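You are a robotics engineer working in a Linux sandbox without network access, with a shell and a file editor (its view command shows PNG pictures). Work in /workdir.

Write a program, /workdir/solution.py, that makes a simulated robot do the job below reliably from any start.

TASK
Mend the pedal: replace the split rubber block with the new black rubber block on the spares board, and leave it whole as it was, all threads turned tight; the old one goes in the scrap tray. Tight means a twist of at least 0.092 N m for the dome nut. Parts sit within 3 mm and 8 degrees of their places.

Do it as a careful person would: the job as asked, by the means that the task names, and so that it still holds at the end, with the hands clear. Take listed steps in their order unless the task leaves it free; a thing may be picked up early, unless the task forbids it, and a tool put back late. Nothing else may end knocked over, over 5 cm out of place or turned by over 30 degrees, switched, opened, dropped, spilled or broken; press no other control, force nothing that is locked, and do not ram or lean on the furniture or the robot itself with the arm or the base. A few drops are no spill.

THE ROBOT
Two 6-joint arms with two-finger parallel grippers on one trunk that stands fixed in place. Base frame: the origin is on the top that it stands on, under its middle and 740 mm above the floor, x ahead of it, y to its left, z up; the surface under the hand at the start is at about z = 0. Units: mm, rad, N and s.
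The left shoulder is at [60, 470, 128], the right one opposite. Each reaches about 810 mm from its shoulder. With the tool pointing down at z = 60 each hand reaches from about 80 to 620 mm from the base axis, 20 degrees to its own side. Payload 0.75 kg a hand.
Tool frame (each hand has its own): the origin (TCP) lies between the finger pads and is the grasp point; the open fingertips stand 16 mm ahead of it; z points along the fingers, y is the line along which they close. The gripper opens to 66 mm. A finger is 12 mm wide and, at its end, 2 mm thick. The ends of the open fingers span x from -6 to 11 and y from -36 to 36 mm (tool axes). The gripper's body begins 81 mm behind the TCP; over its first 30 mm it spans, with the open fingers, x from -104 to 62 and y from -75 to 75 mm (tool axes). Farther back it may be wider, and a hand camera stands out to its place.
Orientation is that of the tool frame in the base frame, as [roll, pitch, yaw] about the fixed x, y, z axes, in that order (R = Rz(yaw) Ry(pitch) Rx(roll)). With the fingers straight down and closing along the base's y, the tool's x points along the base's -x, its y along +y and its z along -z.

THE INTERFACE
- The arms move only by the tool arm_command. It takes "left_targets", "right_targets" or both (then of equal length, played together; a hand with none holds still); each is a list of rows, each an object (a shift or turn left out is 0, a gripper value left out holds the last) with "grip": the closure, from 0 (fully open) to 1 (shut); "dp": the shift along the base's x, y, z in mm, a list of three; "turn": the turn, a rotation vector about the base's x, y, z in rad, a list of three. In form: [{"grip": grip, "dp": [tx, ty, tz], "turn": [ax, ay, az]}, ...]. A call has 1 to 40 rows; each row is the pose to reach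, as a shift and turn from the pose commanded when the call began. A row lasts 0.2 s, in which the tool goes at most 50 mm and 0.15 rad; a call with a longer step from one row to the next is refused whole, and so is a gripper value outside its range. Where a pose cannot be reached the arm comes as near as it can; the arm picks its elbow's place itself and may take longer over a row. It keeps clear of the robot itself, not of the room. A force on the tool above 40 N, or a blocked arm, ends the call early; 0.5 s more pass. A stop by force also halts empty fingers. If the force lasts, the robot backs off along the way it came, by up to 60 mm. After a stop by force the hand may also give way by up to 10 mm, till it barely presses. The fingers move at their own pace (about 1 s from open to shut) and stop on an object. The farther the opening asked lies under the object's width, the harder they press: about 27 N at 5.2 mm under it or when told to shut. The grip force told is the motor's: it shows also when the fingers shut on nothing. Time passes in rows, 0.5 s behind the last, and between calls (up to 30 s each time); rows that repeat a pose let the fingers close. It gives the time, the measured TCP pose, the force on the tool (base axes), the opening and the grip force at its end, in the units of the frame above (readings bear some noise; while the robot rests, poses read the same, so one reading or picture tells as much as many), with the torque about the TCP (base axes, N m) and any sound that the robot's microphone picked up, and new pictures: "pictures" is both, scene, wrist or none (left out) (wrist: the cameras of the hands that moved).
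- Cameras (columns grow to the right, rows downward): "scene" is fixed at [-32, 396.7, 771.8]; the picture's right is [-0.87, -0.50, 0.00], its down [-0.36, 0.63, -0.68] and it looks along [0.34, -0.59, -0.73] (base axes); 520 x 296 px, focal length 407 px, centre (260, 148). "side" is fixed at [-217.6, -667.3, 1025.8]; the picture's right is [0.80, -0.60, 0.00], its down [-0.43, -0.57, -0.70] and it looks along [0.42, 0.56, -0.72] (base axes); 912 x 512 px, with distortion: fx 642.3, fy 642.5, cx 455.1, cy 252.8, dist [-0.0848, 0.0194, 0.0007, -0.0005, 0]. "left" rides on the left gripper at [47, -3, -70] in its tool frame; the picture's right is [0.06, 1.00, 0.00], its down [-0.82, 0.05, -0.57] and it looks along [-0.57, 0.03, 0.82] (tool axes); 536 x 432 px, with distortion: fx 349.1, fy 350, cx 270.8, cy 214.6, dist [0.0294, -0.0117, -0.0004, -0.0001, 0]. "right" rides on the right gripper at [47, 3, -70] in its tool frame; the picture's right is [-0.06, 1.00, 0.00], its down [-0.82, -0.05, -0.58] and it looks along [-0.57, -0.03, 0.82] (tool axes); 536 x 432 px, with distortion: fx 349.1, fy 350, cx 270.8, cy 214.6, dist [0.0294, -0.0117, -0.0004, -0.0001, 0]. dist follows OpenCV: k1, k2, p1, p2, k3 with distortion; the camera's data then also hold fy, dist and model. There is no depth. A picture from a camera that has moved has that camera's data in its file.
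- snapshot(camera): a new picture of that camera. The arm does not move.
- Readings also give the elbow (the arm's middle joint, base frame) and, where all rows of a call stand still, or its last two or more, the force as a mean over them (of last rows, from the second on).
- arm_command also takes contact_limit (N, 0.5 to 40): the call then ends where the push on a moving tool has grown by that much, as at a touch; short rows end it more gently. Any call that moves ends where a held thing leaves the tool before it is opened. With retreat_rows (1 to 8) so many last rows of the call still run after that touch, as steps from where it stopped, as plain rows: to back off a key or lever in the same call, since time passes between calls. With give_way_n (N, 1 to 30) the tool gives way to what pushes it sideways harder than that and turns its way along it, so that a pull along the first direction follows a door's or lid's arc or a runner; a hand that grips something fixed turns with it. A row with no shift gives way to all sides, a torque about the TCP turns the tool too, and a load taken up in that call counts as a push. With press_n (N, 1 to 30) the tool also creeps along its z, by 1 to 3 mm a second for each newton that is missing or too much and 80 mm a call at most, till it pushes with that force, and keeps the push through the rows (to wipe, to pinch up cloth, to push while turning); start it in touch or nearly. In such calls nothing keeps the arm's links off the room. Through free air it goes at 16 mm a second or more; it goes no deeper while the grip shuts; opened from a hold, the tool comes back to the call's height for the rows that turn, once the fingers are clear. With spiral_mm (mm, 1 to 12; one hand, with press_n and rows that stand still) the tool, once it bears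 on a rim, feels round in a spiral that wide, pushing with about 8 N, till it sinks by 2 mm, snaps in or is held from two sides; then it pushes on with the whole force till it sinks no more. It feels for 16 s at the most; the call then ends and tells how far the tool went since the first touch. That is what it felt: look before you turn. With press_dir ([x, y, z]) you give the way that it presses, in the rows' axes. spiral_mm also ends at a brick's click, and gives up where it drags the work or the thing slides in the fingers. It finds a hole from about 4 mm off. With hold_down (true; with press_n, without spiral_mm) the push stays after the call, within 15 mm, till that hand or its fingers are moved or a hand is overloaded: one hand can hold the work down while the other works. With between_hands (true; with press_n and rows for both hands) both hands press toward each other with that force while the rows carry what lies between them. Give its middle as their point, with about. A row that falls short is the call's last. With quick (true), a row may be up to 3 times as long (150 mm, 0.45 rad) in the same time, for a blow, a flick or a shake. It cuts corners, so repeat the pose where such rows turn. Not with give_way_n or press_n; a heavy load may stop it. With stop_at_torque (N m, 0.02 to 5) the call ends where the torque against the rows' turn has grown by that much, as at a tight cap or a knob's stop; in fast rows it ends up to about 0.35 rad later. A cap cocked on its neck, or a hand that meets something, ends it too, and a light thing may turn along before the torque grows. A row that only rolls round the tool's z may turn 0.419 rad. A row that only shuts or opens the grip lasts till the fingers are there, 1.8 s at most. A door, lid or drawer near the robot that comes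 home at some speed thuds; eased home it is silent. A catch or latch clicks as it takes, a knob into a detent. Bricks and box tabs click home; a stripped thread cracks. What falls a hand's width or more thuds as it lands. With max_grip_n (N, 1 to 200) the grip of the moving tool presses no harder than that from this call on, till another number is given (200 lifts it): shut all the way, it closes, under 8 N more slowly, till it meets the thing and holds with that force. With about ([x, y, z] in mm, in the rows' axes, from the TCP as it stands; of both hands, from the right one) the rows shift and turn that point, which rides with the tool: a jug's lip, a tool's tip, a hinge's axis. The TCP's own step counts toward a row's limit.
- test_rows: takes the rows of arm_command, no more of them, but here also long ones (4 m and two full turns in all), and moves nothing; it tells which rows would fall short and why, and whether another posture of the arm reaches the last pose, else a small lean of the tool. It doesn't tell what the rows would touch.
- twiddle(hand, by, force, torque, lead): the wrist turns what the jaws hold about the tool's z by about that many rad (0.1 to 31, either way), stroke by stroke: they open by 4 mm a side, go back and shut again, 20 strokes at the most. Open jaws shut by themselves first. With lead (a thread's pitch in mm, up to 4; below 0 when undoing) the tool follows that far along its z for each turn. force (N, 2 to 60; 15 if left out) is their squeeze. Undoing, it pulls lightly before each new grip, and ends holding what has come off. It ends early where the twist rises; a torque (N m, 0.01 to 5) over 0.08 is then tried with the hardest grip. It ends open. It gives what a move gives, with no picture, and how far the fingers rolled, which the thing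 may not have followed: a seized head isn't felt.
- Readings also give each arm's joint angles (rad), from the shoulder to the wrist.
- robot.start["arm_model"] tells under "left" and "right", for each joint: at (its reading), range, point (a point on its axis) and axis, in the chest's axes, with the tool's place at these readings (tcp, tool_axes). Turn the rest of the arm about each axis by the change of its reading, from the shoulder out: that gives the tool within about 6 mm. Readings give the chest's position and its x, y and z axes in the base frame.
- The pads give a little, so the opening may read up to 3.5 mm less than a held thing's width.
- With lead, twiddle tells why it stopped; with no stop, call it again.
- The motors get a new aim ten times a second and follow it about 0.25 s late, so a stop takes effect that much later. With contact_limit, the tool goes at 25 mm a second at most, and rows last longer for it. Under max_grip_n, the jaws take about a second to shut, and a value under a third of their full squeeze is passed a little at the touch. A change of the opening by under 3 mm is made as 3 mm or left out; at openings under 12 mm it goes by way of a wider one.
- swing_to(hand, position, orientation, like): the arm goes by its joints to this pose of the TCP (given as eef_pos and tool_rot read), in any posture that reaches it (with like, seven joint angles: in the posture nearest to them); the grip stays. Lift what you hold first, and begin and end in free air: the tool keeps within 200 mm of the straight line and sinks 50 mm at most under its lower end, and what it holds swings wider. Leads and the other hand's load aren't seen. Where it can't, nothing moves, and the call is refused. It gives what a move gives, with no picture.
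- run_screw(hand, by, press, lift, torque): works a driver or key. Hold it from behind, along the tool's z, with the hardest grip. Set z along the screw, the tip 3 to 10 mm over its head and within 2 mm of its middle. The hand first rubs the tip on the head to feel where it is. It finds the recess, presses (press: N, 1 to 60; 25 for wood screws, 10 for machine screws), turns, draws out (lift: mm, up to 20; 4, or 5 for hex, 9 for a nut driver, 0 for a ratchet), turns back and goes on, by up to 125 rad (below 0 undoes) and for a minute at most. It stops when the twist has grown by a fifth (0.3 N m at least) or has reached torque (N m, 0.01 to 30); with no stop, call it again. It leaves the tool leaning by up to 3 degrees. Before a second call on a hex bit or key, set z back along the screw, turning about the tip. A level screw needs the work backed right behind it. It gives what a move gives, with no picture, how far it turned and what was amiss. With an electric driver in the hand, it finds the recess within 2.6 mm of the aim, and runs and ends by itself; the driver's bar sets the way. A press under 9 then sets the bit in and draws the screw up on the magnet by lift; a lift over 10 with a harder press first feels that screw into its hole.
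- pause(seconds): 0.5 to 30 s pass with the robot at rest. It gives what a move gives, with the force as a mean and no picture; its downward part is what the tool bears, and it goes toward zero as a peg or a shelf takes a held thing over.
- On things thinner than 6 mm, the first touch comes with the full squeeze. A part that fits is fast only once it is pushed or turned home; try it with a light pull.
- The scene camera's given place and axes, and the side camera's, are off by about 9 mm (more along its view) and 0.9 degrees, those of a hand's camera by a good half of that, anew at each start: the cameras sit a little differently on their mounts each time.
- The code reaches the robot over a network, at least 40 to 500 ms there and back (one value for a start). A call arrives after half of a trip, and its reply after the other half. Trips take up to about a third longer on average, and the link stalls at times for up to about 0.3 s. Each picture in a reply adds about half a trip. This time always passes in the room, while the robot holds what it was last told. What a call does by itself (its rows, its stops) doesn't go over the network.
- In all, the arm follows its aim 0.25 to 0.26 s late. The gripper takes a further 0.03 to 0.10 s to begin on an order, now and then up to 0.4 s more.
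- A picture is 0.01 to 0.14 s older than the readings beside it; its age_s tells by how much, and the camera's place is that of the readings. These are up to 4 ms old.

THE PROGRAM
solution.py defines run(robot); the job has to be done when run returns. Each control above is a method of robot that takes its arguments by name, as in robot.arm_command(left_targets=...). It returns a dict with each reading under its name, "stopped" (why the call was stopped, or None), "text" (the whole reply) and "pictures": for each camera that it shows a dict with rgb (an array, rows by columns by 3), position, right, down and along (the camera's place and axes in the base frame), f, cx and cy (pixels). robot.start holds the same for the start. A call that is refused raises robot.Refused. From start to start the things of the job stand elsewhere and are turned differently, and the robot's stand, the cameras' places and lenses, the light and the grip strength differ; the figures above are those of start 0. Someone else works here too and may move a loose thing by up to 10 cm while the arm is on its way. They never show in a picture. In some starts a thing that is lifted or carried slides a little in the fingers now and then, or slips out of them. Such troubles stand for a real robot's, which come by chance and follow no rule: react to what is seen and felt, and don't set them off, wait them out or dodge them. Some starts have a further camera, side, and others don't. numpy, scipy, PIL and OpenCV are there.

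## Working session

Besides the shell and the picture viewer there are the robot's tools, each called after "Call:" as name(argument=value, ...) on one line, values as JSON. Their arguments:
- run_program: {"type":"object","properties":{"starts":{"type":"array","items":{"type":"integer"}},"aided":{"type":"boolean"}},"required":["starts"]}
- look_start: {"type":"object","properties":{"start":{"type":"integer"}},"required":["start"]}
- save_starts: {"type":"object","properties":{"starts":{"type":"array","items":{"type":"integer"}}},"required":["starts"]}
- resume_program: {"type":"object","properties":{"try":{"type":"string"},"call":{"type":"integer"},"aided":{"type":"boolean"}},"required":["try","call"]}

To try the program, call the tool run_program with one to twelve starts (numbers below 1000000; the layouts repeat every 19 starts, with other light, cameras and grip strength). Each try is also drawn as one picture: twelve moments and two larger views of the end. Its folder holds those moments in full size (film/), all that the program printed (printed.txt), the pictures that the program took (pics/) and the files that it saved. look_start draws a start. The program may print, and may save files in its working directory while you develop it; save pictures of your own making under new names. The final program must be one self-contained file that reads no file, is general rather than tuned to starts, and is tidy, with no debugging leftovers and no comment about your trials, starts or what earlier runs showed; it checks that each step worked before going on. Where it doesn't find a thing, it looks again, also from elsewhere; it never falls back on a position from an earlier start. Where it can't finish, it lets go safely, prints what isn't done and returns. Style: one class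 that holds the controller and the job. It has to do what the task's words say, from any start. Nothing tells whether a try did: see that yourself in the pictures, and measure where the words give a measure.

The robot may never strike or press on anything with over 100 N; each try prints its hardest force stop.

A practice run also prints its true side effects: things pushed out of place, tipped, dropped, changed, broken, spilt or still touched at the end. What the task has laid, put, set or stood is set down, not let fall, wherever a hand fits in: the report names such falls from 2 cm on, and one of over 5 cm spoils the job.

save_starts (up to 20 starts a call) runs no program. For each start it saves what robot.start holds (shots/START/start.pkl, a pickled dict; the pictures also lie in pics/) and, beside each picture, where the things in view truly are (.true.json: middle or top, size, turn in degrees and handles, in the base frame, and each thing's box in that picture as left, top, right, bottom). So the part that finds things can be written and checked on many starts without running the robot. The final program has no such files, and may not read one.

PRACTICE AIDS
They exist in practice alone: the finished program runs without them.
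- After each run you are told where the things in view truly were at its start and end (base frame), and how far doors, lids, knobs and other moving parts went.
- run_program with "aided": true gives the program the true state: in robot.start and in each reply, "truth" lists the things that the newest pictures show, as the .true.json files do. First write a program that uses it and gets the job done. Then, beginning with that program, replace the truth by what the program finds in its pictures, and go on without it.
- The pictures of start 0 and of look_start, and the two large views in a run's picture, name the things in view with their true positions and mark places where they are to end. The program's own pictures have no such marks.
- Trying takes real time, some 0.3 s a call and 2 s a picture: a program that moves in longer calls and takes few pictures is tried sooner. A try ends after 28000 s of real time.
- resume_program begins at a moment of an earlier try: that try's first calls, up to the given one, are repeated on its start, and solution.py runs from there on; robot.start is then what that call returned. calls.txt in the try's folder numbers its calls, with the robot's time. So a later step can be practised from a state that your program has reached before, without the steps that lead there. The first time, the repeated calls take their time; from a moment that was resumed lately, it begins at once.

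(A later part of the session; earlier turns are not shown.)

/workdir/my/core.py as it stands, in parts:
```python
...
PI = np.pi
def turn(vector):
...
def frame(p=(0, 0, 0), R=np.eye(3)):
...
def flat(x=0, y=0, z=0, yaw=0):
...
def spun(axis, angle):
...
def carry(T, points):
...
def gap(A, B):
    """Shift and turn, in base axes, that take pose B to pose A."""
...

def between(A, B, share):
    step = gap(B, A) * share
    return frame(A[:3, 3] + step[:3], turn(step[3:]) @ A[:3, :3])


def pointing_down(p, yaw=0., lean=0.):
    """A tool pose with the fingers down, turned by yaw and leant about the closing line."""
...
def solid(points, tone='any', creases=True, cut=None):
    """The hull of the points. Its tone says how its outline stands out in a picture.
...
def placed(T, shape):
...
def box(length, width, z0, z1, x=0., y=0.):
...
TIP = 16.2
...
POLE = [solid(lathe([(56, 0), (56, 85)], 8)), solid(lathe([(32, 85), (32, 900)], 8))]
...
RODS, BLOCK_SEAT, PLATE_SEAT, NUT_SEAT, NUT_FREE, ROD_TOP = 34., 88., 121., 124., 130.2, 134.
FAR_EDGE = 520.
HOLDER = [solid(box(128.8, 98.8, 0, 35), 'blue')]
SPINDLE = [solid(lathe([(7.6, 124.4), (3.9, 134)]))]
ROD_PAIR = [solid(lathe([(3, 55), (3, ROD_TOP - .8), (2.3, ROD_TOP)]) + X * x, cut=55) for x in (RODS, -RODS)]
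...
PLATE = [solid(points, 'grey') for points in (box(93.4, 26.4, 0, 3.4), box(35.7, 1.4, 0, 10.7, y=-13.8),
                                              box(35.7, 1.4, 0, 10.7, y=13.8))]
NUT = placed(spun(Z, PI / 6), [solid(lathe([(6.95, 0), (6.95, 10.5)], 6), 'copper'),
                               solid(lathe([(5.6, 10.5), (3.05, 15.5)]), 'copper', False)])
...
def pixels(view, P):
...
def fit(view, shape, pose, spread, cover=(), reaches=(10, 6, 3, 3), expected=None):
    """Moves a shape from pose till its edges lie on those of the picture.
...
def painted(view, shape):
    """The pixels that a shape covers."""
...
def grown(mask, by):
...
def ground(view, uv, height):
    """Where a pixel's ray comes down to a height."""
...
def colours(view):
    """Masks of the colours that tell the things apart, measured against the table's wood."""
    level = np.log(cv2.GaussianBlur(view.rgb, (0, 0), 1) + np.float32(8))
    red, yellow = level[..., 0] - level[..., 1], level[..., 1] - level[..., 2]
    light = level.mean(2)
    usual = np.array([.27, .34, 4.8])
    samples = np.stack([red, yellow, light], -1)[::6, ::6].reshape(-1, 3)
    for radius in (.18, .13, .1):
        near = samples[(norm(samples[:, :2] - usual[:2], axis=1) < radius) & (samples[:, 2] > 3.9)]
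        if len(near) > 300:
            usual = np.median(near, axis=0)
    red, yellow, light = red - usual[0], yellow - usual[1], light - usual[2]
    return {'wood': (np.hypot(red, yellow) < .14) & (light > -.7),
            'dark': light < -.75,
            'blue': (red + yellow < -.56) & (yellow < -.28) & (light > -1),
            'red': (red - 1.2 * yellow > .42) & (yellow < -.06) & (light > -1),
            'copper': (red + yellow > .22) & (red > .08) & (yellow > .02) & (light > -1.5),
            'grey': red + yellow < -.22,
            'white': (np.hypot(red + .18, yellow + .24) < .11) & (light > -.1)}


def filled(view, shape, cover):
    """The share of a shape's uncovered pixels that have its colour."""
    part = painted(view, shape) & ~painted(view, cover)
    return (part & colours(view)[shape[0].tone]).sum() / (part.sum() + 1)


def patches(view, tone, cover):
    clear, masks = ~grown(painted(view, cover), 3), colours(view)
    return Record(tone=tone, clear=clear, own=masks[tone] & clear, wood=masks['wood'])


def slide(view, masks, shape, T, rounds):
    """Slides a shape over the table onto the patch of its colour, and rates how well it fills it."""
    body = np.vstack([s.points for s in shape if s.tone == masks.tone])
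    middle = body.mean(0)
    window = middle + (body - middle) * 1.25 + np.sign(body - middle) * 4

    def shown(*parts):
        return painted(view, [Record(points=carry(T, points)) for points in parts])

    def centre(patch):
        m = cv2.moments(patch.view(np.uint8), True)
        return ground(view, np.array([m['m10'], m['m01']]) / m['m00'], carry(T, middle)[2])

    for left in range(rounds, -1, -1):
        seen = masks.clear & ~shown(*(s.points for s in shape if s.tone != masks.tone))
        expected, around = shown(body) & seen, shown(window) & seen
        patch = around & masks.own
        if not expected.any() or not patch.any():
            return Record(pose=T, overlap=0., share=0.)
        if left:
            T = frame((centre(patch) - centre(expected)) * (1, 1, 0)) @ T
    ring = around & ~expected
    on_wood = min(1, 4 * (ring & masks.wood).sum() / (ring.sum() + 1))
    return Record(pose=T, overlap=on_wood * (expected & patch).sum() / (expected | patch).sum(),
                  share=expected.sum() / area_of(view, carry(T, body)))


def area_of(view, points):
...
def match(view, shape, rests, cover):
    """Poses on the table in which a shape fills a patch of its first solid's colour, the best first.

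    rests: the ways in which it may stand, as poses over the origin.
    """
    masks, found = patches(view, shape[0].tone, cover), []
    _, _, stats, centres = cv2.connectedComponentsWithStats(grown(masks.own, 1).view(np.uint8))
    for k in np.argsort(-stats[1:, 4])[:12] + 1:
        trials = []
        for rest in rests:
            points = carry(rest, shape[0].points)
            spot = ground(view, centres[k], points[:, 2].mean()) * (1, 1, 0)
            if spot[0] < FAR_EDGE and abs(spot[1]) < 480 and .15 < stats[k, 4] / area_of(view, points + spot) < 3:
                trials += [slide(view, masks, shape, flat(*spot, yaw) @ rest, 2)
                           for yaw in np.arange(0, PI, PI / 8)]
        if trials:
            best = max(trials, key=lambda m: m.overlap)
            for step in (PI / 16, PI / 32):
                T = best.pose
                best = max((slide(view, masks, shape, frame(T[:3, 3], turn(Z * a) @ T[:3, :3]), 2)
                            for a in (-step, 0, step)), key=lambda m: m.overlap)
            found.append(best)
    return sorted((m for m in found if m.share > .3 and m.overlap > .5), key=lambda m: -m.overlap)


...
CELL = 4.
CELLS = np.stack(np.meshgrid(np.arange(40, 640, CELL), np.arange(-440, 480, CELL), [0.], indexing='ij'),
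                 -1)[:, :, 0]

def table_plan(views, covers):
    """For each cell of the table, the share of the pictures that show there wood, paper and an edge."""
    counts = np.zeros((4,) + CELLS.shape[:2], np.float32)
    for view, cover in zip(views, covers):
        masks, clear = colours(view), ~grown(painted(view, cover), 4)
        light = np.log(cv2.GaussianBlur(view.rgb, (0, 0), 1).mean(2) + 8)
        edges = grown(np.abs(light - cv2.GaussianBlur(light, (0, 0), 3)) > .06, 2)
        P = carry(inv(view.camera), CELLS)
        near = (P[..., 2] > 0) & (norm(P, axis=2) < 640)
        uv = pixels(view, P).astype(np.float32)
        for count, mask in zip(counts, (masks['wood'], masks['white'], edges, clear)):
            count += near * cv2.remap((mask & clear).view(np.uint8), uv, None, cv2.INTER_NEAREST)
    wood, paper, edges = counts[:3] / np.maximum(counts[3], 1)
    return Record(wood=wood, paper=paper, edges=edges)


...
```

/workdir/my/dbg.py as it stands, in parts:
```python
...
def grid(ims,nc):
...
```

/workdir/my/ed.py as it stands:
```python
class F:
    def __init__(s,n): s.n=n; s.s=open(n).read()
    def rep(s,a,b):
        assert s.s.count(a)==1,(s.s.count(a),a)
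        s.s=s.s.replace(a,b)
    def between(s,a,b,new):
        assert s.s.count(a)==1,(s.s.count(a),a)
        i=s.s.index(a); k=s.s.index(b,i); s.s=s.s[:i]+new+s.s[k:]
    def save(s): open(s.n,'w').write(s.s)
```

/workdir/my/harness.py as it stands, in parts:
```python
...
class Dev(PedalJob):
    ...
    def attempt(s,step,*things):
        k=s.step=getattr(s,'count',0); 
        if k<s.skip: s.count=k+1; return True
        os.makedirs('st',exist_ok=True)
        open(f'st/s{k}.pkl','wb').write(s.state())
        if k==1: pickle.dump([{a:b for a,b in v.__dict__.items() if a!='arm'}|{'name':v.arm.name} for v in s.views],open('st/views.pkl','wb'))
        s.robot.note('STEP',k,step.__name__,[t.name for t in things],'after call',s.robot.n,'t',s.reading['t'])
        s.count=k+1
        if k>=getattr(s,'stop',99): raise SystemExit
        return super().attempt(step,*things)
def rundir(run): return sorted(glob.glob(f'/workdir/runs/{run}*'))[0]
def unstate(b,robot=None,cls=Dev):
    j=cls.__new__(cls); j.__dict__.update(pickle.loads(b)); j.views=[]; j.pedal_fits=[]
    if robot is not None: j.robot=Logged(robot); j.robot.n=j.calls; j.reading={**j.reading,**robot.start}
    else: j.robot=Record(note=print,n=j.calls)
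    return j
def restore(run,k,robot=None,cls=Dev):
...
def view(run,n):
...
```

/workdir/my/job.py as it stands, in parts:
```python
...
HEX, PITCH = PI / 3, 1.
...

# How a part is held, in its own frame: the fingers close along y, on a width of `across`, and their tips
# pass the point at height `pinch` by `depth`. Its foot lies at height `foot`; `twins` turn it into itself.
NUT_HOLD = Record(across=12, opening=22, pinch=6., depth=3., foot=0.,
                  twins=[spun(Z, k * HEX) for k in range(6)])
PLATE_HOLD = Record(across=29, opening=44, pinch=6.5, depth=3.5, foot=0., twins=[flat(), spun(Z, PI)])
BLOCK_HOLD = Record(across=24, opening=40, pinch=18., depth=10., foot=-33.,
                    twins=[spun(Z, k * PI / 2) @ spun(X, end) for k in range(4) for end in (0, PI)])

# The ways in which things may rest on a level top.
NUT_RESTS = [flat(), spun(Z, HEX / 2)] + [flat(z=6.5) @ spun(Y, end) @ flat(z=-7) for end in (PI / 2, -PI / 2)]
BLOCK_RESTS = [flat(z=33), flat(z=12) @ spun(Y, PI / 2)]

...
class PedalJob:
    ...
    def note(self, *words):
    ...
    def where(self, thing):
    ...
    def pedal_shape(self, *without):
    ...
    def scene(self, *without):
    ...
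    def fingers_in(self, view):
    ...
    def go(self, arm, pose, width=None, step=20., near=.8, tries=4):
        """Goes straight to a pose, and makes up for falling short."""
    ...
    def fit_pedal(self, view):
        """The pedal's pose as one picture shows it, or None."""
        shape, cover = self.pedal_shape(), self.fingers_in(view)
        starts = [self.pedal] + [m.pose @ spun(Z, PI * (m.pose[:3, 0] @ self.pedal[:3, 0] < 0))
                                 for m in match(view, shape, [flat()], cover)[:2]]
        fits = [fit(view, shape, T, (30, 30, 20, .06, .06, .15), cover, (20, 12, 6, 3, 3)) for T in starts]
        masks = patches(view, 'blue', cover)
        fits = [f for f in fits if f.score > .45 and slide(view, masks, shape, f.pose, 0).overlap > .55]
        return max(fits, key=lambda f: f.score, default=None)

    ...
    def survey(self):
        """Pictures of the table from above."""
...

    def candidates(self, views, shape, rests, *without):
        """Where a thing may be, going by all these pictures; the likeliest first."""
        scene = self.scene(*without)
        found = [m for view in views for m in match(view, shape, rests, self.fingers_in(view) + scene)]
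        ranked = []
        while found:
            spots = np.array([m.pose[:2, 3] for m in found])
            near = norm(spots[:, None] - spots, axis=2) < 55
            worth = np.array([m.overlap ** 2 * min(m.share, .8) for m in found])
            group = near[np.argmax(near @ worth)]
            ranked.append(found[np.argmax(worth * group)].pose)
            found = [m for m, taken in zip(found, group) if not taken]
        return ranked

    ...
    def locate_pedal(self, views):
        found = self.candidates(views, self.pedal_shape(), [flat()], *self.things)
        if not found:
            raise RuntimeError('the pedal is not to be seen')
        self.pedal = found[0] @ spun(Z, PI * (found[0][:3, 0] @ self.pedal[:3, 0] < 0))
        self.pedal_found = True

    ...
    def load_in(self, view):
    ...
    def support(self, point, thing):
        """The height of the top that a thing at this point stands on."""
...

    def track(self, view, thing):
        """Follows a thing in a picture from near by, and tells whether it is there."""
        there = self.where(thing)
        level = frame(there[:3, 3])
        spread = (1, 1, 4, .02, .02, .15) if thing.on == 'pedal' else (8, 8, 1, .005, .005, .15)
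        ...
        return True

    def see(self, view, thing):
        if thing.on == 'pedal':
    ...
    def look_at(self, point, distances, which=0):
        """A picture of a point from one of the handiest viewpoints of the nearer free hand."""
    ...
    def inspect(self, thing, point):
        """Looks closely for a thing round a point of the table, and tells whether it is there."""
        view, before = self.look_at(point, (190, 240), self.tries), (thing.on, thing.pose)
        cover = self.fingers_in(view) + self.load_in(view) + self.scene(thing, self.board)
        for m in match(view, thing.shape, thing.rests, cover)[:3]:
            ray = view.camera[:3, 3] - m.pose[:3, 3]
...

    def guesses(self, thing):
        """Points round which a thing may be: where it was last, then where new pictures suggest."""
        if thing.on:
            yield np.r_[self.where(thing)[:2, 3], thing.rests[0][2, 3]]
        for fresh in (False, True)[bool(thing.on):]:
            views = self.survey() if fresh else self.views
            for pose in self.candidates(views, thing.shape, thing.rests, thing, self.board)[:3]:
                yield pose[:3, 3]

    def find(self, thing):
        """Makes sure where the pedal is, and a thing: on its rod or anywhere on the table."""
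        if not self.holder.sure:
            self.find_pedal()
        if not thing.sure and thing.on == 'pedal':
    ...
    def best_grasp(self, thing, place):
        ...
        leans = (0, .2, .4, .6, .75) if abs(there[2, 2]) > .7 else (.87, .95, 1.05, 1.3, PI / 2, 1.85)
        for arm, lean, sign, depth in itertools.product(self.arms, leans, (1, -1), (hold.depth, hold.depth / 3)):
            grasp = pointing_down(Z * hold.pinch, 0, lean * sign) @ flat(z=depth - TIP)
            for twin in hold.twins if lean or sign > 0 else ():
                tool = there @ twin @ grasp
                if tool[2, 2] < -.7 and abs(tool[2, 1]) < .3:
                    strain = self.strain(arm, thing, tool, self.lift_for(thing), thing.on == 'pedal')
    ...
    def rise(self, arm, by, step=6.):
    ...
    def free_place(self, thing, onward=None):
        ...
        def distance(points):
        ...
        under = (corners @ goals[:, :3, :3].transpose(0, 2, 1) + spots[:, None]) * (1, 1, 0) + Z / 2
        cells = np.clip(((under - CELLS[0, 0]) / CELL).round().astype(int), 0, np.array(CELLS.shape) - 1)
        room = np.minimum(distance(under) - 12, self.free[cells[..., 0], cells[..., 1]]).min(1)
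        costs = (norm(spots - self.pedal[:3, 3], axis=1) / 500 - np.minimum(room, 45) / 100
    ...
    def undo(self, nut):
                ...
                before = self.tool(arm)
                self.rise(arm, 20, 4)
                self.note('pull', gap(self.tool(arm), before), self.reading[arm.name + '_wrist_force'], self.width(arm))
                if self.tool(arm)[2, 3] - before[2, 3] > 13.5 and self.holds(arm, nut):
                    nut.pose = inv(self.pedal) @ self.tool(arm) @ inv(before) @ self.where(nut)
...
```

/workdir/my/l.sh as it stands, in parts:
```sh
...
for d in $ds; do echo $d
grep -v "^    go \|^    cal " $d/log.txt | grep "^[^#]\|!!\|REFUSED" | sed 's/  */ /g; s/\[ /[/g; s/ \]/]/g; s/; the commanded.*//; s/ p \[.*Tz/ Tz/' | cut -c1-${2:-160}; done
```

View /workdir/my/z1.png

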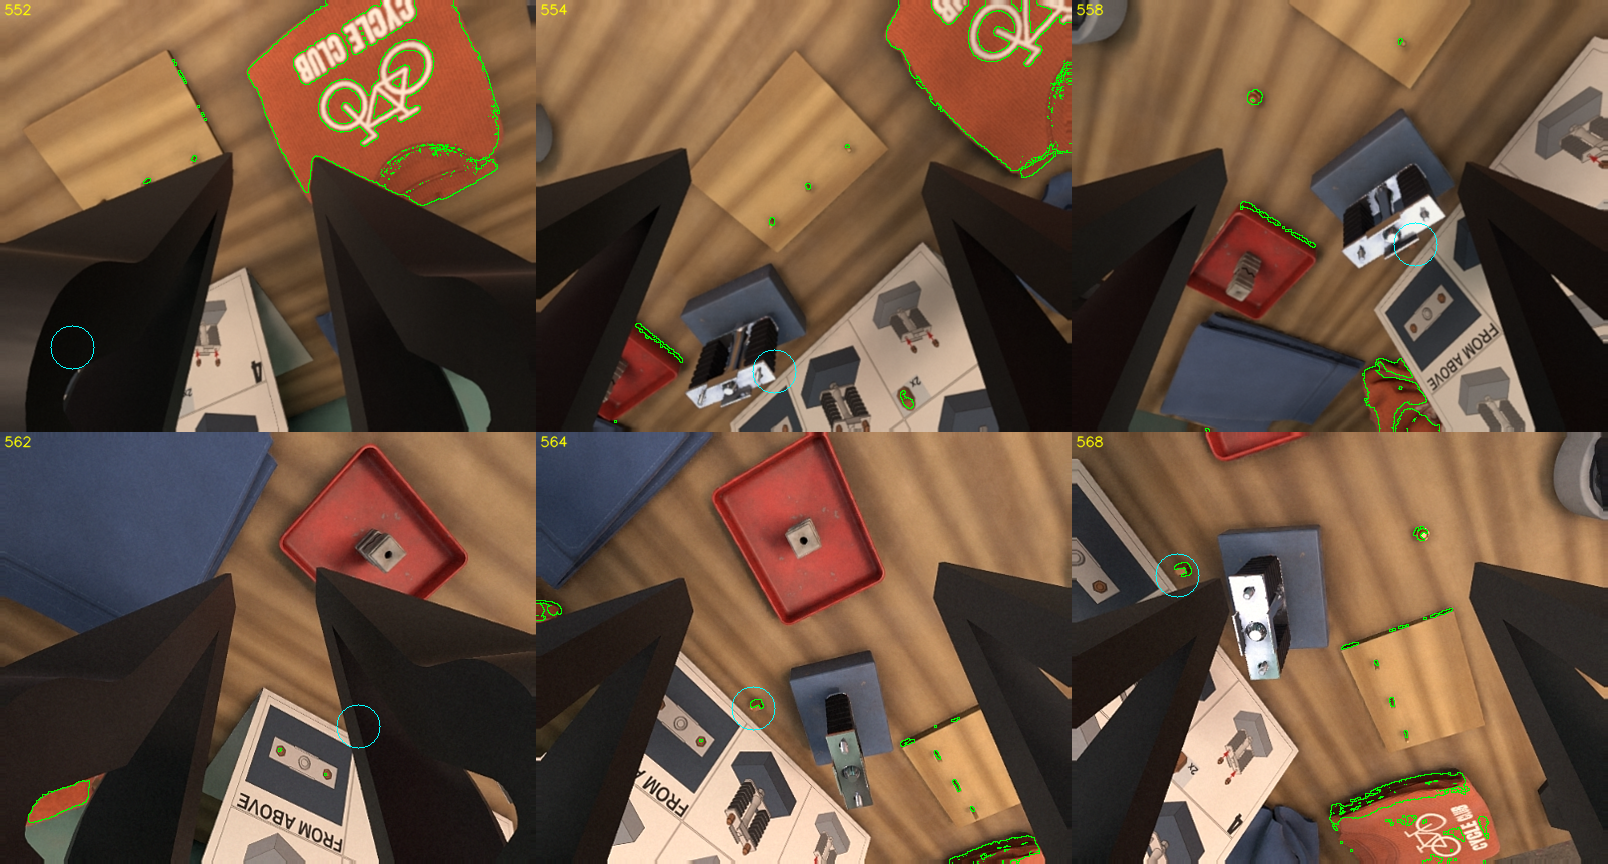

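```bash
cd /workdir/my; cat > t16.py <<'E'
from harness import *
P=np.array((435,-102,6.))
ims=[]
for n in (564,568,558):
    j,v=view('023_start2',n)
    nut=j.nuts[1]
    cover=j.fingers_in(v)+j.scene(nut,j.board)
    masks=patches(v,'copper',cover)
    _,_,stats,cs=cv2.connectedComponentsWithStats(grown(masks.own,1).view(np.uint8))
    print(n,len(stats))
    for k in np.argsort(-stats[1:,4])[:10]+1:
        spot=ground(v,cs[k],7)*(1,1,0)
        ms=[slide(v,masks,NUT,flat(*spot,yaw)@r,2) for r in NUT_RESTS for yaw in np.arange(0,PI,PI/8)]
        b=max(ms,key=lambda m:m.overlap)
        print('  ',spot,stats[k,4],round(stats[k,4]/area_of(v,NUT[0].points+spot),2),round(b.overlap,2),round(b.share,2))
    u=pixels(v,carry(inv(v.camera),P if n!=558 else j.where(j.nuts[0])[:3,3])).astype(int)
    c=v.rgb[u[1]-30:u[1]+30,u[0]-30:u[0]+30]; l=np.log(cv2.GaussianBlur(c,(0,0),.7)+8.); r=l[...,0]-l[...,2]
    ims+= [cv2.resize(c,None,fx=4,fy=4),cv2.resize(np.uint8(np.clip((r-np.median(r))*300+100,0,255))[...,None].repeat(3,2),None,fx=4,fy=4)]
save(grid(ims,6))
E
python t16.py
```

```text
564 10
   [312.04 330.07   0.  ] 1600 15.89 0.01 1.17
   [ 527.69 -350.71    0.  ] 330 1.84 0.03 1.05
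   [ 425.23 -105.95    0.  ] 107 0.92 0.44 1.12
   [309.46  62.84   0.  ] 87 0.76 0.24 1.18
   [295.88 168.96   0.  ] 64 0.57 0.18 1.12
   [289.1  105.88   0.  ] 44 0.38 0.11 1.12
   [241.46  70.9    0.  ] 31 0.24 0.05 1.13
   [300.61 222.88   0.  ] 24 0.22 0.05 1.14
   [266.91  64.14   0.  ] 9 0.07 0.01 1.12
568 25
   [355.78 328.35   0.  ] 2933 34.04 0.02 1.17
   [309.2 455.4   0. ] 171 2.1 0.0 1.16
   [ 423.44 -105.29    0.  ] 163 1.03 0.43 1.13
   [261.37 455.65   0.  ] 157 1.83 0.07 1.16
   [368.42 506.07   0.  ] 138 1.9 0.0 0.82
   [191.74  73.42   0.  ] 91 0.66 0.12 1.15
   [362.18 389.81   0.  ] 89 1.1 0.0 1.21
   [305.14  62.44   0.  ] 78 0.67 0.19 1.09
   [293.66 162.14   0.  ] 51 0.47 0.18 1.18
   [394.79 379.62   0.  ] 37 0.47 0.0 1.21
558 5
   [ 574.57 -414.63    0.  ] 2239 37.95 0.0 1.19
   [ 669.52 -479.49    0.  ] 596 11.32 0.0 1.21
   [286.06  96.59   0.  ] 28 0.16 0.04 1.12
   [ 314.02 -696.72    0.  ] 18 0.33 0.22 0.46
```

View /workdir/my/z1.png

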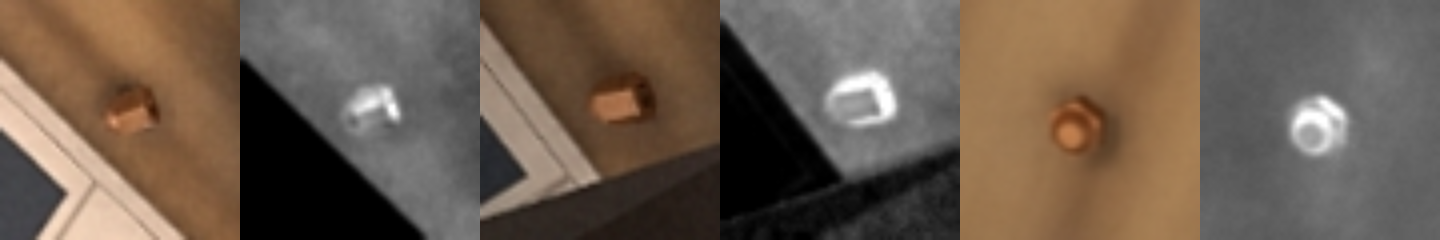

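```bash
cd /workdir/my; cat > t17.py <<'E'
from harness import *
def rg(view):
    level = np.log(cv2.GaussianBlur(view.rgb, (0, 0), 1) + np.float32(8))
    red, yellow = level[..., 0] - level[..., 1], level[..., 1] - level[..., 2]
    w=colours(view)['wood']
    return red-np.median(red[w]),yellow-np.median(yellow[w])
ims=[]
L=[('023_start2',564,(425,-105,6)),('023_start2',568,(424,-105,6)),('023_start2',568,(305,110,20)),('023_start11',270,None),('023_start11',145,None),('023_start11',203,None),('023_start5',0,None),('023_start16',0,None),('023_start16',1,None)]
for run,n,P in L:
    if n<2:
        ls=open(rundir(run)+'/log.txt').read().split('\n'); k=[i for i,l in enumerate(ls) if l.startswith(f'STEP {4+n}')][0]; m=int(ls[k].split('after call ')[1].split()[0]); w=n; n=m
    j,v=view(run,n)
    if P is None:
        c=[t for t in j.nuts if t.on=='table']; P=min((carry(j.where(t),Z*7) for t in c),key=lambda p:norm(pixels(v,carry(inv(v.camera),p))-v.centre))
    u=pixels(v,carry(inv(v.camera),np.array(P,float))).astype(int); R=44
    red,yel=rg(v); sl=np.s_[max(0,u[1]-R):u[1]+R,max(0,u[0]-R):u[0]+R]
    f=lambda a:cv2.resize(a[sl],(176,176))
    g=lambda r:np.uint8(np.clip(r*500+100,0,255))[...,None].repeat(3,2)
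    ims.append(np.vstack([f(v.rgb),f(g(red)),f(g(yel)),f(np.uint8((red>.1)&(yel>-.12))[...,None].repeat(3,2)*255)]))
save(grid(ims,9))
E
python t17.py
```

```text
(no output)
```

View /workdir/my/z1.png

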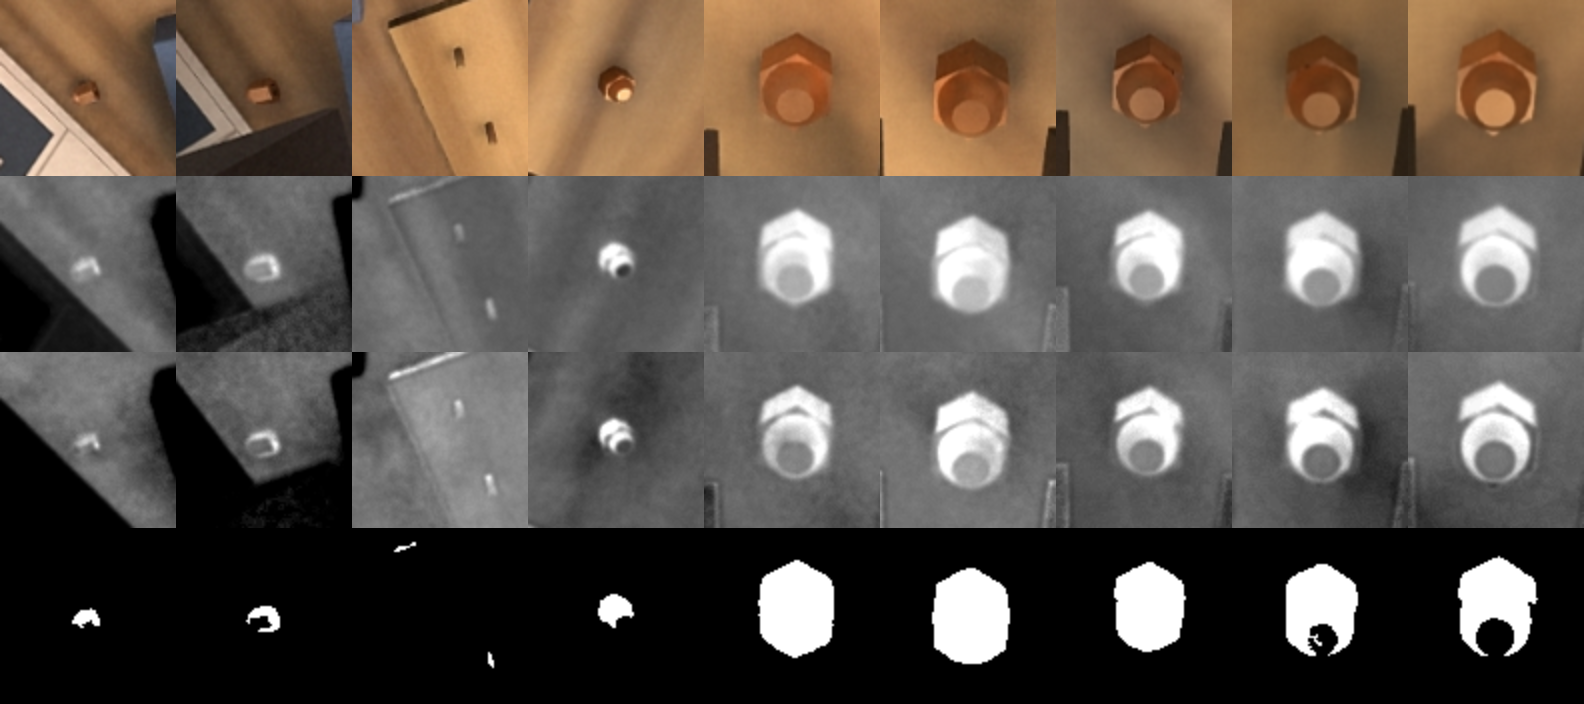

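```bash
cd /workdir/my; cat > t18.py <<'E'
from harness import *
import re
def ch(view):
    level = np.log(cv2.GaussianBlur(view.rgb, (0, 0), 1) + np.float32(8))
    red, yellow = level[..., 0] - level[..., 1], level[..., 1] - level[..., 2]
    light = level.mean(2)
    usual = np.array([.27, .34, 4.8])
    samples = np.stack([red, yellow, light], -1)[::6, ::6].reshape(-1, 3)
    for radius in (.18, .13, .1):
        near = samples[(norm(samples[:, :2] - usual[:2], axis=1) < radius) & (samples[:, 2] > 3.9)]
        if len(near) > 300:
            usual = np.median(near, axis=0)
    return np.stack([red,yellow,light],-1)-usual
if __name__=='__main__':
  res={}
  for run in ('023_start11','023_start2','023_start5','023_start16'):
    ns=sorted(int(re.findall(r'v(\d+)',f)[-1]) for f in glob.glob(rundir(run)+'/st/v[0-9]*.pkl'))
    for n in ns[24:90:2]:
        j,v=view(run,n); c=ch(v)
        for t in (j.new,j.old,j.plate,j.tray,j.holder):
            if t.on and t.sure and (t.on=='table' or t is j.holder):
                sh=placed(j.where(t),t.shape[:1]); oth=[s for u in j.things if u is not t and u.hold is not None and u.on for s in placed(j.where(u),u.shape)]+(placed(j.pedal,[solid(box(100,40,35,134))]) if t is j.holder else [])
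                m=~grown(~painted(v,sh),3)&~grown(painted(v,j.fingers_in(v)+oth),6)
                if m.sum()>300: res.setdefault((t.name,run),[]).append(np.percentile(c[m],(20,80),axis=0))
  for k in sorted(res):
    a=np.array(res[k]); print(k,len(a),'lo',np.percentile(a[:,0],10,axis=0),'hi',np.percentile(a[:,1],90,axis=0),'med',np.median(a.mean(1),0))
E
python t18.py
```

```text
('end plate', '023_start11') 1 lo [-0.18 -0.27 -0.47] hi [-0.04 -0.11 -0.23] med [-0.11 -0.19 -0.35]
('end plate', '023_start16') 2 lo [-0.25 -0.37 -0.59] hi [ 0.01 -0.03 -0.  ] med [-0.1  -0.17 -0.25]
('end plate', '023_start2') 1 lo [-0.21 -0.34 -0.69] hi [-0.15 -0.26 -0.12] med [-0.18 -0.3  -0.41]
('end plate', '023_start5') 4 lo [-0.27 -0.34 -0.66] hi [-0.09 -0.15 -0.08] med [-0.16 -0.24 -0.48]
('holder', '023_start11') 19 lo [-0.33 -0.5  -0.82] hi [-0.2  -0.37  0.2 ] med [-0.27 -0.45 -0.27]
('holder', '023_start16') 20 lo [-0.35 -0.55 -0.66] hi [-0.2  -0.37  0.2 ] med [-0.27 -0.44 -0.03]
('holder', '023_start2') 24 lo [-0.38 -0.52 -0.87] hi [-0.21 -0.38  0.12] med [-0.28 -0.44 -0.33]
('holder', '023_start5') 25 lo [-0.36 -0.52 -1.21] hi [-0.17 -0.34  0.07] med [-0.28 -0.43 -0.3 ]
('new block', '023_start11') 14 lo [-0.2  -0.35 -1.5 ] hi [-0.05 -0.15 -0.62] med [-0.16 -0.32 -0.85]
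('new block', '023_start16') 2 lo [-0.23 -0.36 -1.33] hi [-0.1  -0.25 -0.9 ] med [-0.16 -0.3  -1.1 ]
('new block', '023_start2') 1 lo [-0.23 -0.36 -1.81] hi [-0.13 -0.24 -1.23] med [-0.18 -0.3  -1.52]
('new block', '023_start5') 5 lo [-0.2  -0.34 -1.93] hi [-0.03 -0.15 -0.9 ] med [-0.11 -0.25 -1.43]
('scrap tray', '023_start11') 5 lo [ 0.22 -0.26 -0.93] hi [ 0.89  0.   -0.02] med [ 0.68 -0.18 -0.39]
('scrap tray', '023_start16') 8 lo [ 0.   -0.28 -1.26] hi [ 0.91  0.02 -0.17] med [ 0.68 -0.13 -0.76]
('scrap tray', '023_start2') 3 lo [ 0.54 -0.23 -1.07] hi [ 0.9  -0.03 -0.09] med [ 0.72 -0.13 -0.59]
('scrap tray', '023_start5') 19 lo [ 0.37 -0.27 -1.23] hi [ 0.92 -0.02 -0.11] med [ 0.72 -0.17 -0.48]
('split block', '023_start2') 1 lo [-0.06 -0.23 -0.68] hi [ 0.04 -0.2  -0.3 ] med [-0.01 -0.21 -0.49]
('split block', '023_start5') 8 lo [-0.14 -0.23 -0.75] hi [ 0.24 -0.16  0.28] med [-0.06 -0.2  -0.19]
```

```bash
cd /workdir/my; cp job.py old/job_023.py; cp core.py old/core_023.py; cat > e1.py <<'E'
from ed import F
c=F('core.py')
c.between("    return {'wood': (np.hypot(red, yellow) < .14)","def filled",'''    neutral = (red + yellow > -.64) & (red < .3)
    masks = {'wood': (np.hypot(red, yellow) < .14) & (light > -.7),
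             'blue': (red + yellow < -.56) & (yellow < -.28) & (light > -1),
             'red': (red - 1.2 * yellow > .42) & (yellow < -.06) & (light > -1),
             'dark': (light < -1.3) | (neutral & (light < np.where(yellow < -.2, -.5, -.75))),
             'grey': neutral & ((red + yellow < -.22) | (yellow < -.15)),
             'white': (np.hypot(red + .18, yellow + .24) < .11) & (light > -.1)}
    copper = (red > .1) & (yellow > -.1) & (light > -1.5) & ~masks['red']
    return dict(masks, copper=~grown(~grown(copper, 2), 2))


''')
c.rep("""    return Record(tone=tone, clear=clear, own=masks[tone] & clear, wood=masks['wood'])""",
"""    plain = masks['wood'] if tone in ('blue', 'red') else masks['wood'] | masks['blue'] | masks['red']
    return Record(tone=tone, clear=clear, own=masks[tone] & clear, plain=plain & ~masks[tone])""")
c.rep("""    on_wood = min(1, 4 * (ring & masks.wood).sum() / (ring.sum() + 1))
    return Record(pose=T, overlap=on_wood * (expected""","""    alone = min(1, 4 * (ring & masks.plain).sum() / (ring.sum() + 1))
    return Record(pose=T, overlap=alone * (expected""")
c.rep("""    return sorted((m for m in found if m.share > .3 and m.overlap > .5), key=lambda m: -m.overlap)""",
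"""    least = .3 if masks.tone == 'copper' else .5
    return sorted((m for m in found if m.share > .3 and m.overlap > least), key=lambda m: -m.overlap)""")
c.rep("""def between(A, B, share):""",'''def facing(T, like):
    """A pose, or the one turned half round on the spot, whichever is more like another."""
    return T if like is None or T[:3, 0] @ like[:3, 0] >= 0 else frame(T[:3, 3], turn(Z * PI) @ T[:3, :3])


def between(A, B, share):''')
c.rep("""SPINDLE = [""","""FRAME = [solid(box(100, 32, 35, ROD_TOP))]
SPINDLE = [""")
c.save()
j=F('job.py')
j.between("# How a part is held","# The ways in which",'''# How a part is held, in its own frame: the fingers close along y, on a width of `across`, and their tips
# pass the point at height `pinch` by `depth`. Its foot lies at height `foot`. `twins` are the turns that make
# no difference to it, `sides` the further ones by which a grasp may differ.
NUT_HOLD = Record(across=12, opening=22, pinch=6., depth=3., foot=0., sides=[flat()],
                  twins=[spun(Z, k * HEX) for k in range(6)])
PLATE_HOLD = Record(across=29, opening=44, pinch=6.5, depth=3.5, foot=0., sides=[flat(), spun(Z, PI)],
                    twins=[flat()])
BLOCK_HOLD = Record(across=24, opening=40, pinch=18., depth=10., foot=-33., sides=[flat()],
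                    twins=[spun(Z, k * PI / 2) @ spun(X, end) for k in range(4) for end in (0, PI)])

''')
j.rep("""        starts = [self.pedal] + [m.pose @ spun(Z, PI * (m.pose[:3, 0] @ self.pedal[:3, 0] < 0))
                                 for m in match(view, shape, [flat()], cover)[:2]]""",
"""        starts = [self.pedal] + [facing(m.pose, self.pedal) for m in match(view, shape, [flat()], cover)[:2]]""")
j.rep("""        self.pedal = found[0] @ spun(Z, PI * (found[0][:3, 0] @ self.pedal[:3, 0] < 0))
        self.pedal_found = True""","""        self.pedal, self.pedal_found = facing(found[0], self.pedal), True""")
j.rep("""    def candidates(self, views, shape, rests, *without):""","""    def candidates(self, views, shape, rests, cover):""")
j.rep("""        scene = self.scene(*without)
        found = [m for view in views for m in match(view, shape, rests, self.fingers_in(view) + scene)]""",
"""        found = [m for view in views for m in match(view, shape, rests, self.fingers_in(view) + cover)]""")
j.rep("""self.candidates(views, self.pedal_shape(), [flat()], *self.things)""","""self.candidates(views, self.pedal_shape(), [flat()], POLE)""")
j.rep("""self.candidates(views, thing.shape, thing.rests, thing, self.board)[:3]""","""self.candidates(views, thing.shape, thing.rests, self.screens(thing))[:3]""")
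j.between("    def track(self, view, thing):","    def see(self",'''    def screens(self, thing):
        """What may hide a loose thing, or be taken for it: all but the tops that it may stand on."""
        return self.scene(thing, self.board, self.tray, self.holder) + placed(self.pedal, FRAME)

    def fit_thing(self, view, thing, pose):
        """A thing's pose near a given one, with a score that is 0 if it doesn't look like being there."""
        level = frame(pose[:3, 3])
        spread = (1, 1, 4, .02, .02, .15) if thing.on == 'pedal' else (8, 8, 1, .005, .005, .15)
        hand = self.fingers_in(view) + self.load_in(view)
        cover = self.scene(thing, self.board) if thing.on == 'pedal' or thing is self.tray else self.screens(thing)
        found = fit(view, placed(inv(level) @ pose, thing.shape), level, spread, hand + cover,
                    (8, 4, 3) if thing.on == 'pedal' else (20, 12, 6, 3, 3))
        pose = found.pose @ inv(level) @ pose
        fill = filled(view, placed(pose, thing.shape), hand)
        self.note('fit', thing.name, round(found.score, 2), int(found.length), round(fill, 2), gap(found.pose, level) * (1, 1, 1, 57, 57, 57), pose[2, 2].round(1))
        there = found.score > .25 and found.length > 18 and fill > (.12 if thing.on == 'pedal' else .35)
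        return Record(pose=pose, score=found.score * there)

    def track(self, view, thing):
        """Follows a thing in a picture from near by, and tells whether it is there."""
        found = self.fit_thing(view, thing, self.where(thing))
        if found.score:
            thing.pose = inv(self.pedal) @ found.pose if thing.on == 'pedal' else found.pose
        return found.score > 0

    def examine(self, view, nut):
        """Makes out in a close picture how a loose nut stands or lies, and tells whether it is there."""
        middle = carry(nut.pose, Z * 7)
        foot = flat(*middle[:2], self.support(middle, nut))
        poses = [foot @ spun(Z, yaw) @ rest for rest, period in zip(nut.rests, (HEX, 2 * PI))
                 for yaw in np.arange(0, period - .01, PI / 9)]
        found = max((self.fit_thing(view, nut, pose) for pose in poses), key=lambda f: f.score)
        if found.score:
            nut.pose = found.pose
        return found.score > 0

''')
j.between("        cover = self.fingers_in(view) + self.load_in(view) + self.scene(thing, self.board)\n        for m in match","    def guesses",'''        cover = self.fingers_in(view) + self.load_in(view) + self.screens(thing)
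        for m in match(view, thing.shape, thing.rests, cover)[:3]:
            ray = view.camera[:3, 3] - m.pose[:3, 3]
            raised = [(height, frame(ray / ray[2] * height) @ m.pose) for height in (35, 12, 4, 0)]
            pose = next((T for height, T in raised if self.support(T[:3, 3], thing) == height), m.pose)
            self.note('match', round(m.overlap, 2), round(m.share, 2), pose[:3, 3], m.pose[2, 2].round(1))
            if norm(pose[:2, 3] - point[:2]) < 130:
                thing.on, thing.pose = 'table', facing(pose, last)
                if (self.examine(self.look_at(pose[:3, 3], (135, 165), self.tries), thing) if thing.shape is NUT
                        else self.track(view, thing)):
                    return True
        thing.on, thing.pose = before
        return False

''')
j.rep("""        view, before = self.look_at(point, (190, 240), self.tries), (thing.on, thing.pose)
""","""        view = self.look_at(point, (190, 240), self.tries)
        before, last = (thing.on, thing.pose), self.where(thing)
""")
j.rep("""NUT_RESTS = [flat(), spun(Z, HEX / 2)] + [flat(z=6.5) @ spun(Y, end) @ flat(z=-7) for end in (PI / 2, -PI / 2)]""",
"""NUT_RESTS = [flat(), flat(z=6) @ spun(Y, PI / 2) @ flat(z=-7, yaw=HEX / 2)]""")
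j.rep("""        for arm, lean, sign, depth in itertools.product(self.arms, leans, (1, -1), (hold.depth, hold.depth / 3)):
            grasp = pointing_down(Z * hold.pinch, 0, lean * sign) @ flat(z=depth - TIP)
            for twin in hold.twins if lean or sign > 0 else ():
                tool = there @ twin @ grasp
""","""        for arm, lean, sign, depth in itertools.product(self.arms, leans, (1, -1), (hold.depth, hold.depth / 3)):
            for twin, side in itertools.product(hold.twins if lean or sign > 0 else (), hold.sides):
                grasp = side @ pointing_down(Z * hold.pinch, 0, lean * sign) @ flat(z=depth - TIP)
                tool = there @ twin @ grasp
""")
j.rep("self.rise(arm, 20, 4)","self.rise(arm, 28, 4)")
j.rep("before[2, 3] > 13.5 and","before[2, 3] > 15 and")
j.save()
E
python e1.py; cat > t19.py <<'E'
from harness import *
j,v=view('023_start2',568)
vs=[view('023_start2',n)[1] for n in (552,554,556,558,562,564,566,568)]
for x in vs: x.arm=j.arms[x.arm.name=='right']
nut=j.nuts[1]; nut.rests=NUT_RESTS
for x in vs: print([(m.pose[:2,3].round(),round(m.overlap,2)) for m in match(x,NUT,NUT_RESTS,j.fingers_in(x)+j.screens(nut))])
print([c[:3,3] for c in j.candidates(vs,NUT,NUT_RESTS,j.screens(nut))])
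import os
for d in sorted(glob.glob('/workdir/runs/*/st/views.pkl')):
    run=d.split('/')[3]
    try: j=restore(run,1)
    except Exception as e: print(run,e); continue
    for t in (j.tray,j.new,j.plate,j.nuts[0],j.old):
        rests=NUT_RESTS if t.name.endswith('nut') else t.rests
        print(run,t.name,[c[:2,3].round() for c in j.candidates(j.views,t.shape,rests,j.screens(t))][:4])
E
python t19.py
```

```text
[]
[]
[(array([ 178., -282.]), np.float64(0.41))]
[]
[]
[(array([ 430., -112.]), np.float64(0.67))]
[(array([309., 314.]), np.float64(0.56)), (array([311.,  58.]), np.float64(0.31))]
[(array([ 425., -105.]), np.float64(0.72))]
[array([ 424.97, -104.91,    0.  ]), array([309.15, 313.98,   0.  ]), array([ 177.8, -281.6,    0. ]), array([311.39,  57.7 ,   6.  ])]
022_start1 scrap tray [array([ 280., -173.])]
022_start1 new block [array([390., 153.]), array([ 148., -403.]), array([153., 454.]), array([ 19., 396.])]
022_start1 end plate [array([431., 183.]), array([142.,  26.]), array([-61., 116.]), array([  73., -391.])]
022_start1 first dome nut [array([ 237., -122.]), array([ 330., -109.]), array([ 210., -229.]), array([ 336., -240.])]
022_start1 split block [array([402., 161.]), array([142.,  25.]), array([ 149., -409.]), array([-59., 110.])]
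022_start13 scrap tray [array([ 271., -180.])]
022_start13 new block [array([209., 229.]), array([ 129., -434.]), array([372., 366.]), array([288.,  79.])]
022_start13 end plate [array([217., 278.]), array([ 451., -165.]), array([270.,  40.]), array([-72., -82.])]
022_start13 first dome nut [array([453., 383.]), array([323., 375.]), array([ 337., -124.]), array([259., 402.])]
022_start13 split block [array([206., 234.]), array([ 417., -159.]), array([318.,  79.]), array([ 125., -438.])]
023_start11 scrap tray [array([ 224., -111.])]
023_start11 new block [array([233., 114.]), array([ 54., 389.]), array([-214.,  -20.]), array([ 157., -459.])]
023_start11 end plate [array([239.,  97.]), array([272., 228.]), array([101.,  77.]), array([ 47., 397.])]
023_start11 first dome nut [array([244., -34.]), array([307., 193.]), array([208., 166.]), array([314., 256.])]
023_start11 split block [array([234., 113.]), array([267., 191.]), array([100.,  57.]), array([ 51., 387.])]
023_start16 scrap tray [array([200., -75.])]
023_start16 new block [array([334., 340.]), array([ 69., 382.]), array([163., 460.]), array([-78., 416.])]
023_start16 end plate [array([347., 394.]), array([393., 253.]), array([-108.,  168.]), array([ 62., 392.])]
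023_start16 first dome nut [array([230., 214.]), array([231.,  -1.]), array([ 273., -160.]), array([ 163., -158.])]
023_start16 split block [array([340., 353.]), array([99., 83.]), array([ 66., 387.]), array([-98., 311.])]
023_start2 scrap tray [array([ 250., -229.])]
023_start2 new block [array([222., 162.]), array([458., 322.]), array([149., 420.]), array([176., 249.])]
023_start2 end plate [array([218., 205.]), array([157., 236.]), array([ 110., -418.]), array([145., 468.])]
023_start2 first dome nut [array([ 317., -182.]), array([ 178., -284.])]
023_start2 split block [array([221., 165.]), array([170., 218.]), array([462.,  60.]), array([145., 456.])]
023_start5 scrap tray [array([ 292., -126.])]
023_start5 new block [array([225.,  12.]), array([296.,  49.]), array([435.,  60.])]
023_start5 end plate [array([192.,   6.]), array([318.,  73.]), array([-81., 334.]), array([460., 229.])]
023_start5 first dome nut [array([337., 175.]), array([ 255., -193.]), array([ 382., -171.]), array([265., 166.])]
023_start5 split block [array([226.,  12.]), array([318.,  69.]), array([-71., 320.]), array([-64., 252.])]
```

```bash
cd /workdir/my; cat > e2.py <<'E'
from ed import F
c=F('core.py')
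c.rep("if spot[0] < FAR_EDGE and abs(spot[1]) < 480 and .15 < stats[k, 4] / area_of(view, points + spot) < 3:",
      "if 0 < spot[0] < FAR_EDGE and abs(spot[1]) < 480 and .15 < stats[k, 4] / area_of(view, points + spot) < 3:")
c.rep('''def table_plan(views, covers):''','''def cell_of(points):
    cells = np.clip(((points - CELLS[0, 0]) / CELL).round().astype(int), 0, np.array(CELLS.shape) - 1)
    return cells[..., 0], cells[..., 1]


def table_plan(views, covers):''')
c.save()
j=F('job.py')
j.rep("""        cells = np.clip(((under - CELLS[0, 0]) / CELL).round().astype(int), 0, np.array(CELLS.shape) - 1)
        room = np.minimum(distance(under) - 12, self.free[cells[..., 0], cells[..., 1]]).min(1)""",
"""        room = np.minimum(distance(under) - 12, self.free[cell_of(under)]).min(1)""")
j.between("    def guesses(self, thing):","    def find(self",'''    def guesses(self, thing):
        """Points round which a thing may be: where it was last, then where new pictures suggest."""
        def was_taken(point):
            return not self.free[cell_of(point)] and not self.support(point, thing)

        if thing.on:
            yield np.r_[self.where(thing)[:2, 3], thing.rests[0][2, 3]]
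        for fresh in (False, True)[bool(thing.on):]:
            views = self.survey() if fresh else self.views
            points = [pose[:3, 3] for pose in self.candidates(views, thing.shape, thing.rests, self.screens(thing))]
            yield from (sorted(points, key=was_taken) if thing.on else points)[:3]

''')
j.save()
h=F('harness.py')
h.rep("""    if robot is not None: j.robot=""","""    for t in j.things:
        if t.name.endswith('nut'): t.shape,t.hold,t.rests=NUT,NUT_HOLD,NUT_RESTS
        if t.name.endswith('plate'): t.shape,t.hold=PLATE,PLATE_HOLD
        if t.name.endswith('block'): t.hold,t.rests=BLOCK_HOLD,BLOCK_RESTS
    if robot is not None: j.robot=""")
h.save()
E
python e2.py; cat ../solution.py; cat > ../solution.py <<'E'
import sys; sys.path.insert(0,'/workdir/my')
from harness import *
def run(robot):
    j=restore('023_start2',9,robot); j.nuts[1].sure=False; j.stop=10
    go(j)
E
python plan.py 10 11 5
```

```text
import sys; sys.path.insert(0,'/workdir/my')
from harness import *
def run(robot):
    go(Dev(Logged(robot)))
10 4s undo:l 5.7 0.00 (320,80) undo:l 5.7 0.00 (280,20) end:r0.2 (340,-20) spl:r-0.0 new:l-0.9 (100,220) new:l-0.0 end:l-0.0 sec:l-0.0 fir:l-0.0
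11 3s undo:l 3.8 0.00 (100,240) undo:l 5.7 0.00 (260,40) end:l-0.0 (300,40) spl:r-0.0 new:l0.9s (120,320) new:l-0.0 end:l-0.0 sec:l-0.0 fir:l-0.0
5 2s undo:l 5.7 0.00 (140,100) undo:l 5.7 0.00 (140,180) end:l-0.0 (380,240) spl:l-0.2 new:l-0.0 end:l-0.0 sec:l-0.0 fir:l-0.0
```

Call:
resume_program(try="023_start2", call=483, aided=true)

```text
start 2: the program ran to its end; ended at 1124 s after 84 calls; force stops 0; side effects: none; picture: runs/024_start2/film.png
truly, at the start (base frame, mm): pedal holder middle [347.0, -36.0, 67.0], turned -113.0 degrees; black rubber block middle [360.0, -5.0, 88.0], turned -113.0 degrees; black rubber block middle [226.0, 148.0, 45.0], turned 156.0 degrees; pedal end plate middle [347.0, -36.0, 126.0], turned -113.0 degrees; dome nut middle [360.0, -5.0, 132.0], turned -113.0 degrees; dome nut middle [334.0, -67.0, 132.0], turned -113.0 degrees; split rubber block middle [334.0, -67.0, 88.0], turned -113.0 degrees; scrap tray top [257.0, -227.0, 4.0], turned -101.0 degrees; spares board middle [260.0, 159.0, 16.0], turned -95.0 degrees; scrap tray middle [257.0, -227.0, 15.0], turned -101.0 degrees; pedal leaflet middle [550.0, -23.0, 133.0], turned -90.0 degrees; folded orange t-shirt middle [360.0, 407.0, 31.0], turned -89.0 degrees; folded orange t-shirt middle [368.0, 412.0, 10.0], turned -91.0 degrees
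truly, at the end (base frame, mm): pedal holder middle [346.0, -35.0, 67.0], turned -113.0 degrees; black rubber block middle [360.0, -4.0, 88.0], turned -114.0 degrees; black rubber block middle [333.0, -67.0, 88.0], turned 158.0 degrees; pedal end plate middle [347.0, -36.0, 127.0], turned -114.0 degrees; dome nut middle [435.0, -102.0, 6.0], turned -22.0 degrees; dome nut middle [184.0, -19.0, 8.0], turned -44.0 degrees; split rubber block middle [254.0, -227.0, 37.0], turned 169.0 degrees; scrap tray top [257.0, -227.0, 4.0], turned -101.0 degrees; scrap tray middle [257.0, -227.0, 15.0], turned -101.0 degrees; pedal leaflet middle [550.0, -23.0, 133.0], turned -90.0 degrees; folded orange t-shirt middle [360.0, 407.0, 31.0], turned -89.0 degrees; folded blue shorts middle [367.0, -504.0, 8.0], turned -91.0 degrees; folded blue shorts middle [361.0, -510.0, 24.0], turned -89.0 degrees; spares board middle [260.0, 159.0, 16.0], turned -95.0 degrees; orange t-shirt middle [634.0, -405.0, 35.0], its own corners (two of the hem, then the upper outer ends) [[553.0, -400.0, 2.0], [629.0, -382.0, 1.0], [650.0, -503.0, 1.0], [573.0, -332.0, 3.0]], the middle of its top edge [726.0, -457.0, 2.0], 17% lying open; blue shorts middle [622.0, 366.0, 34.0], its own corners (two of the hem, then the upper outer ends) [[573.0, 375.0, 1.0], [580.0, 256.0, 1.0], [688.0, 244.0, 4.0], [714.0, 393.0, 3.0]], the middle of its top edge [642.0, 288.0, 1.0], 18% lying open
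Trouble: no hand gets a view.
Trouble: no hand gets a view.
Trouble: no hand gets a view.
Trouble: no hand gets a view.
Trouble: no hand gets a view.
Trouble: no hand gets a view.
Trouble: no hand gets a view.
```

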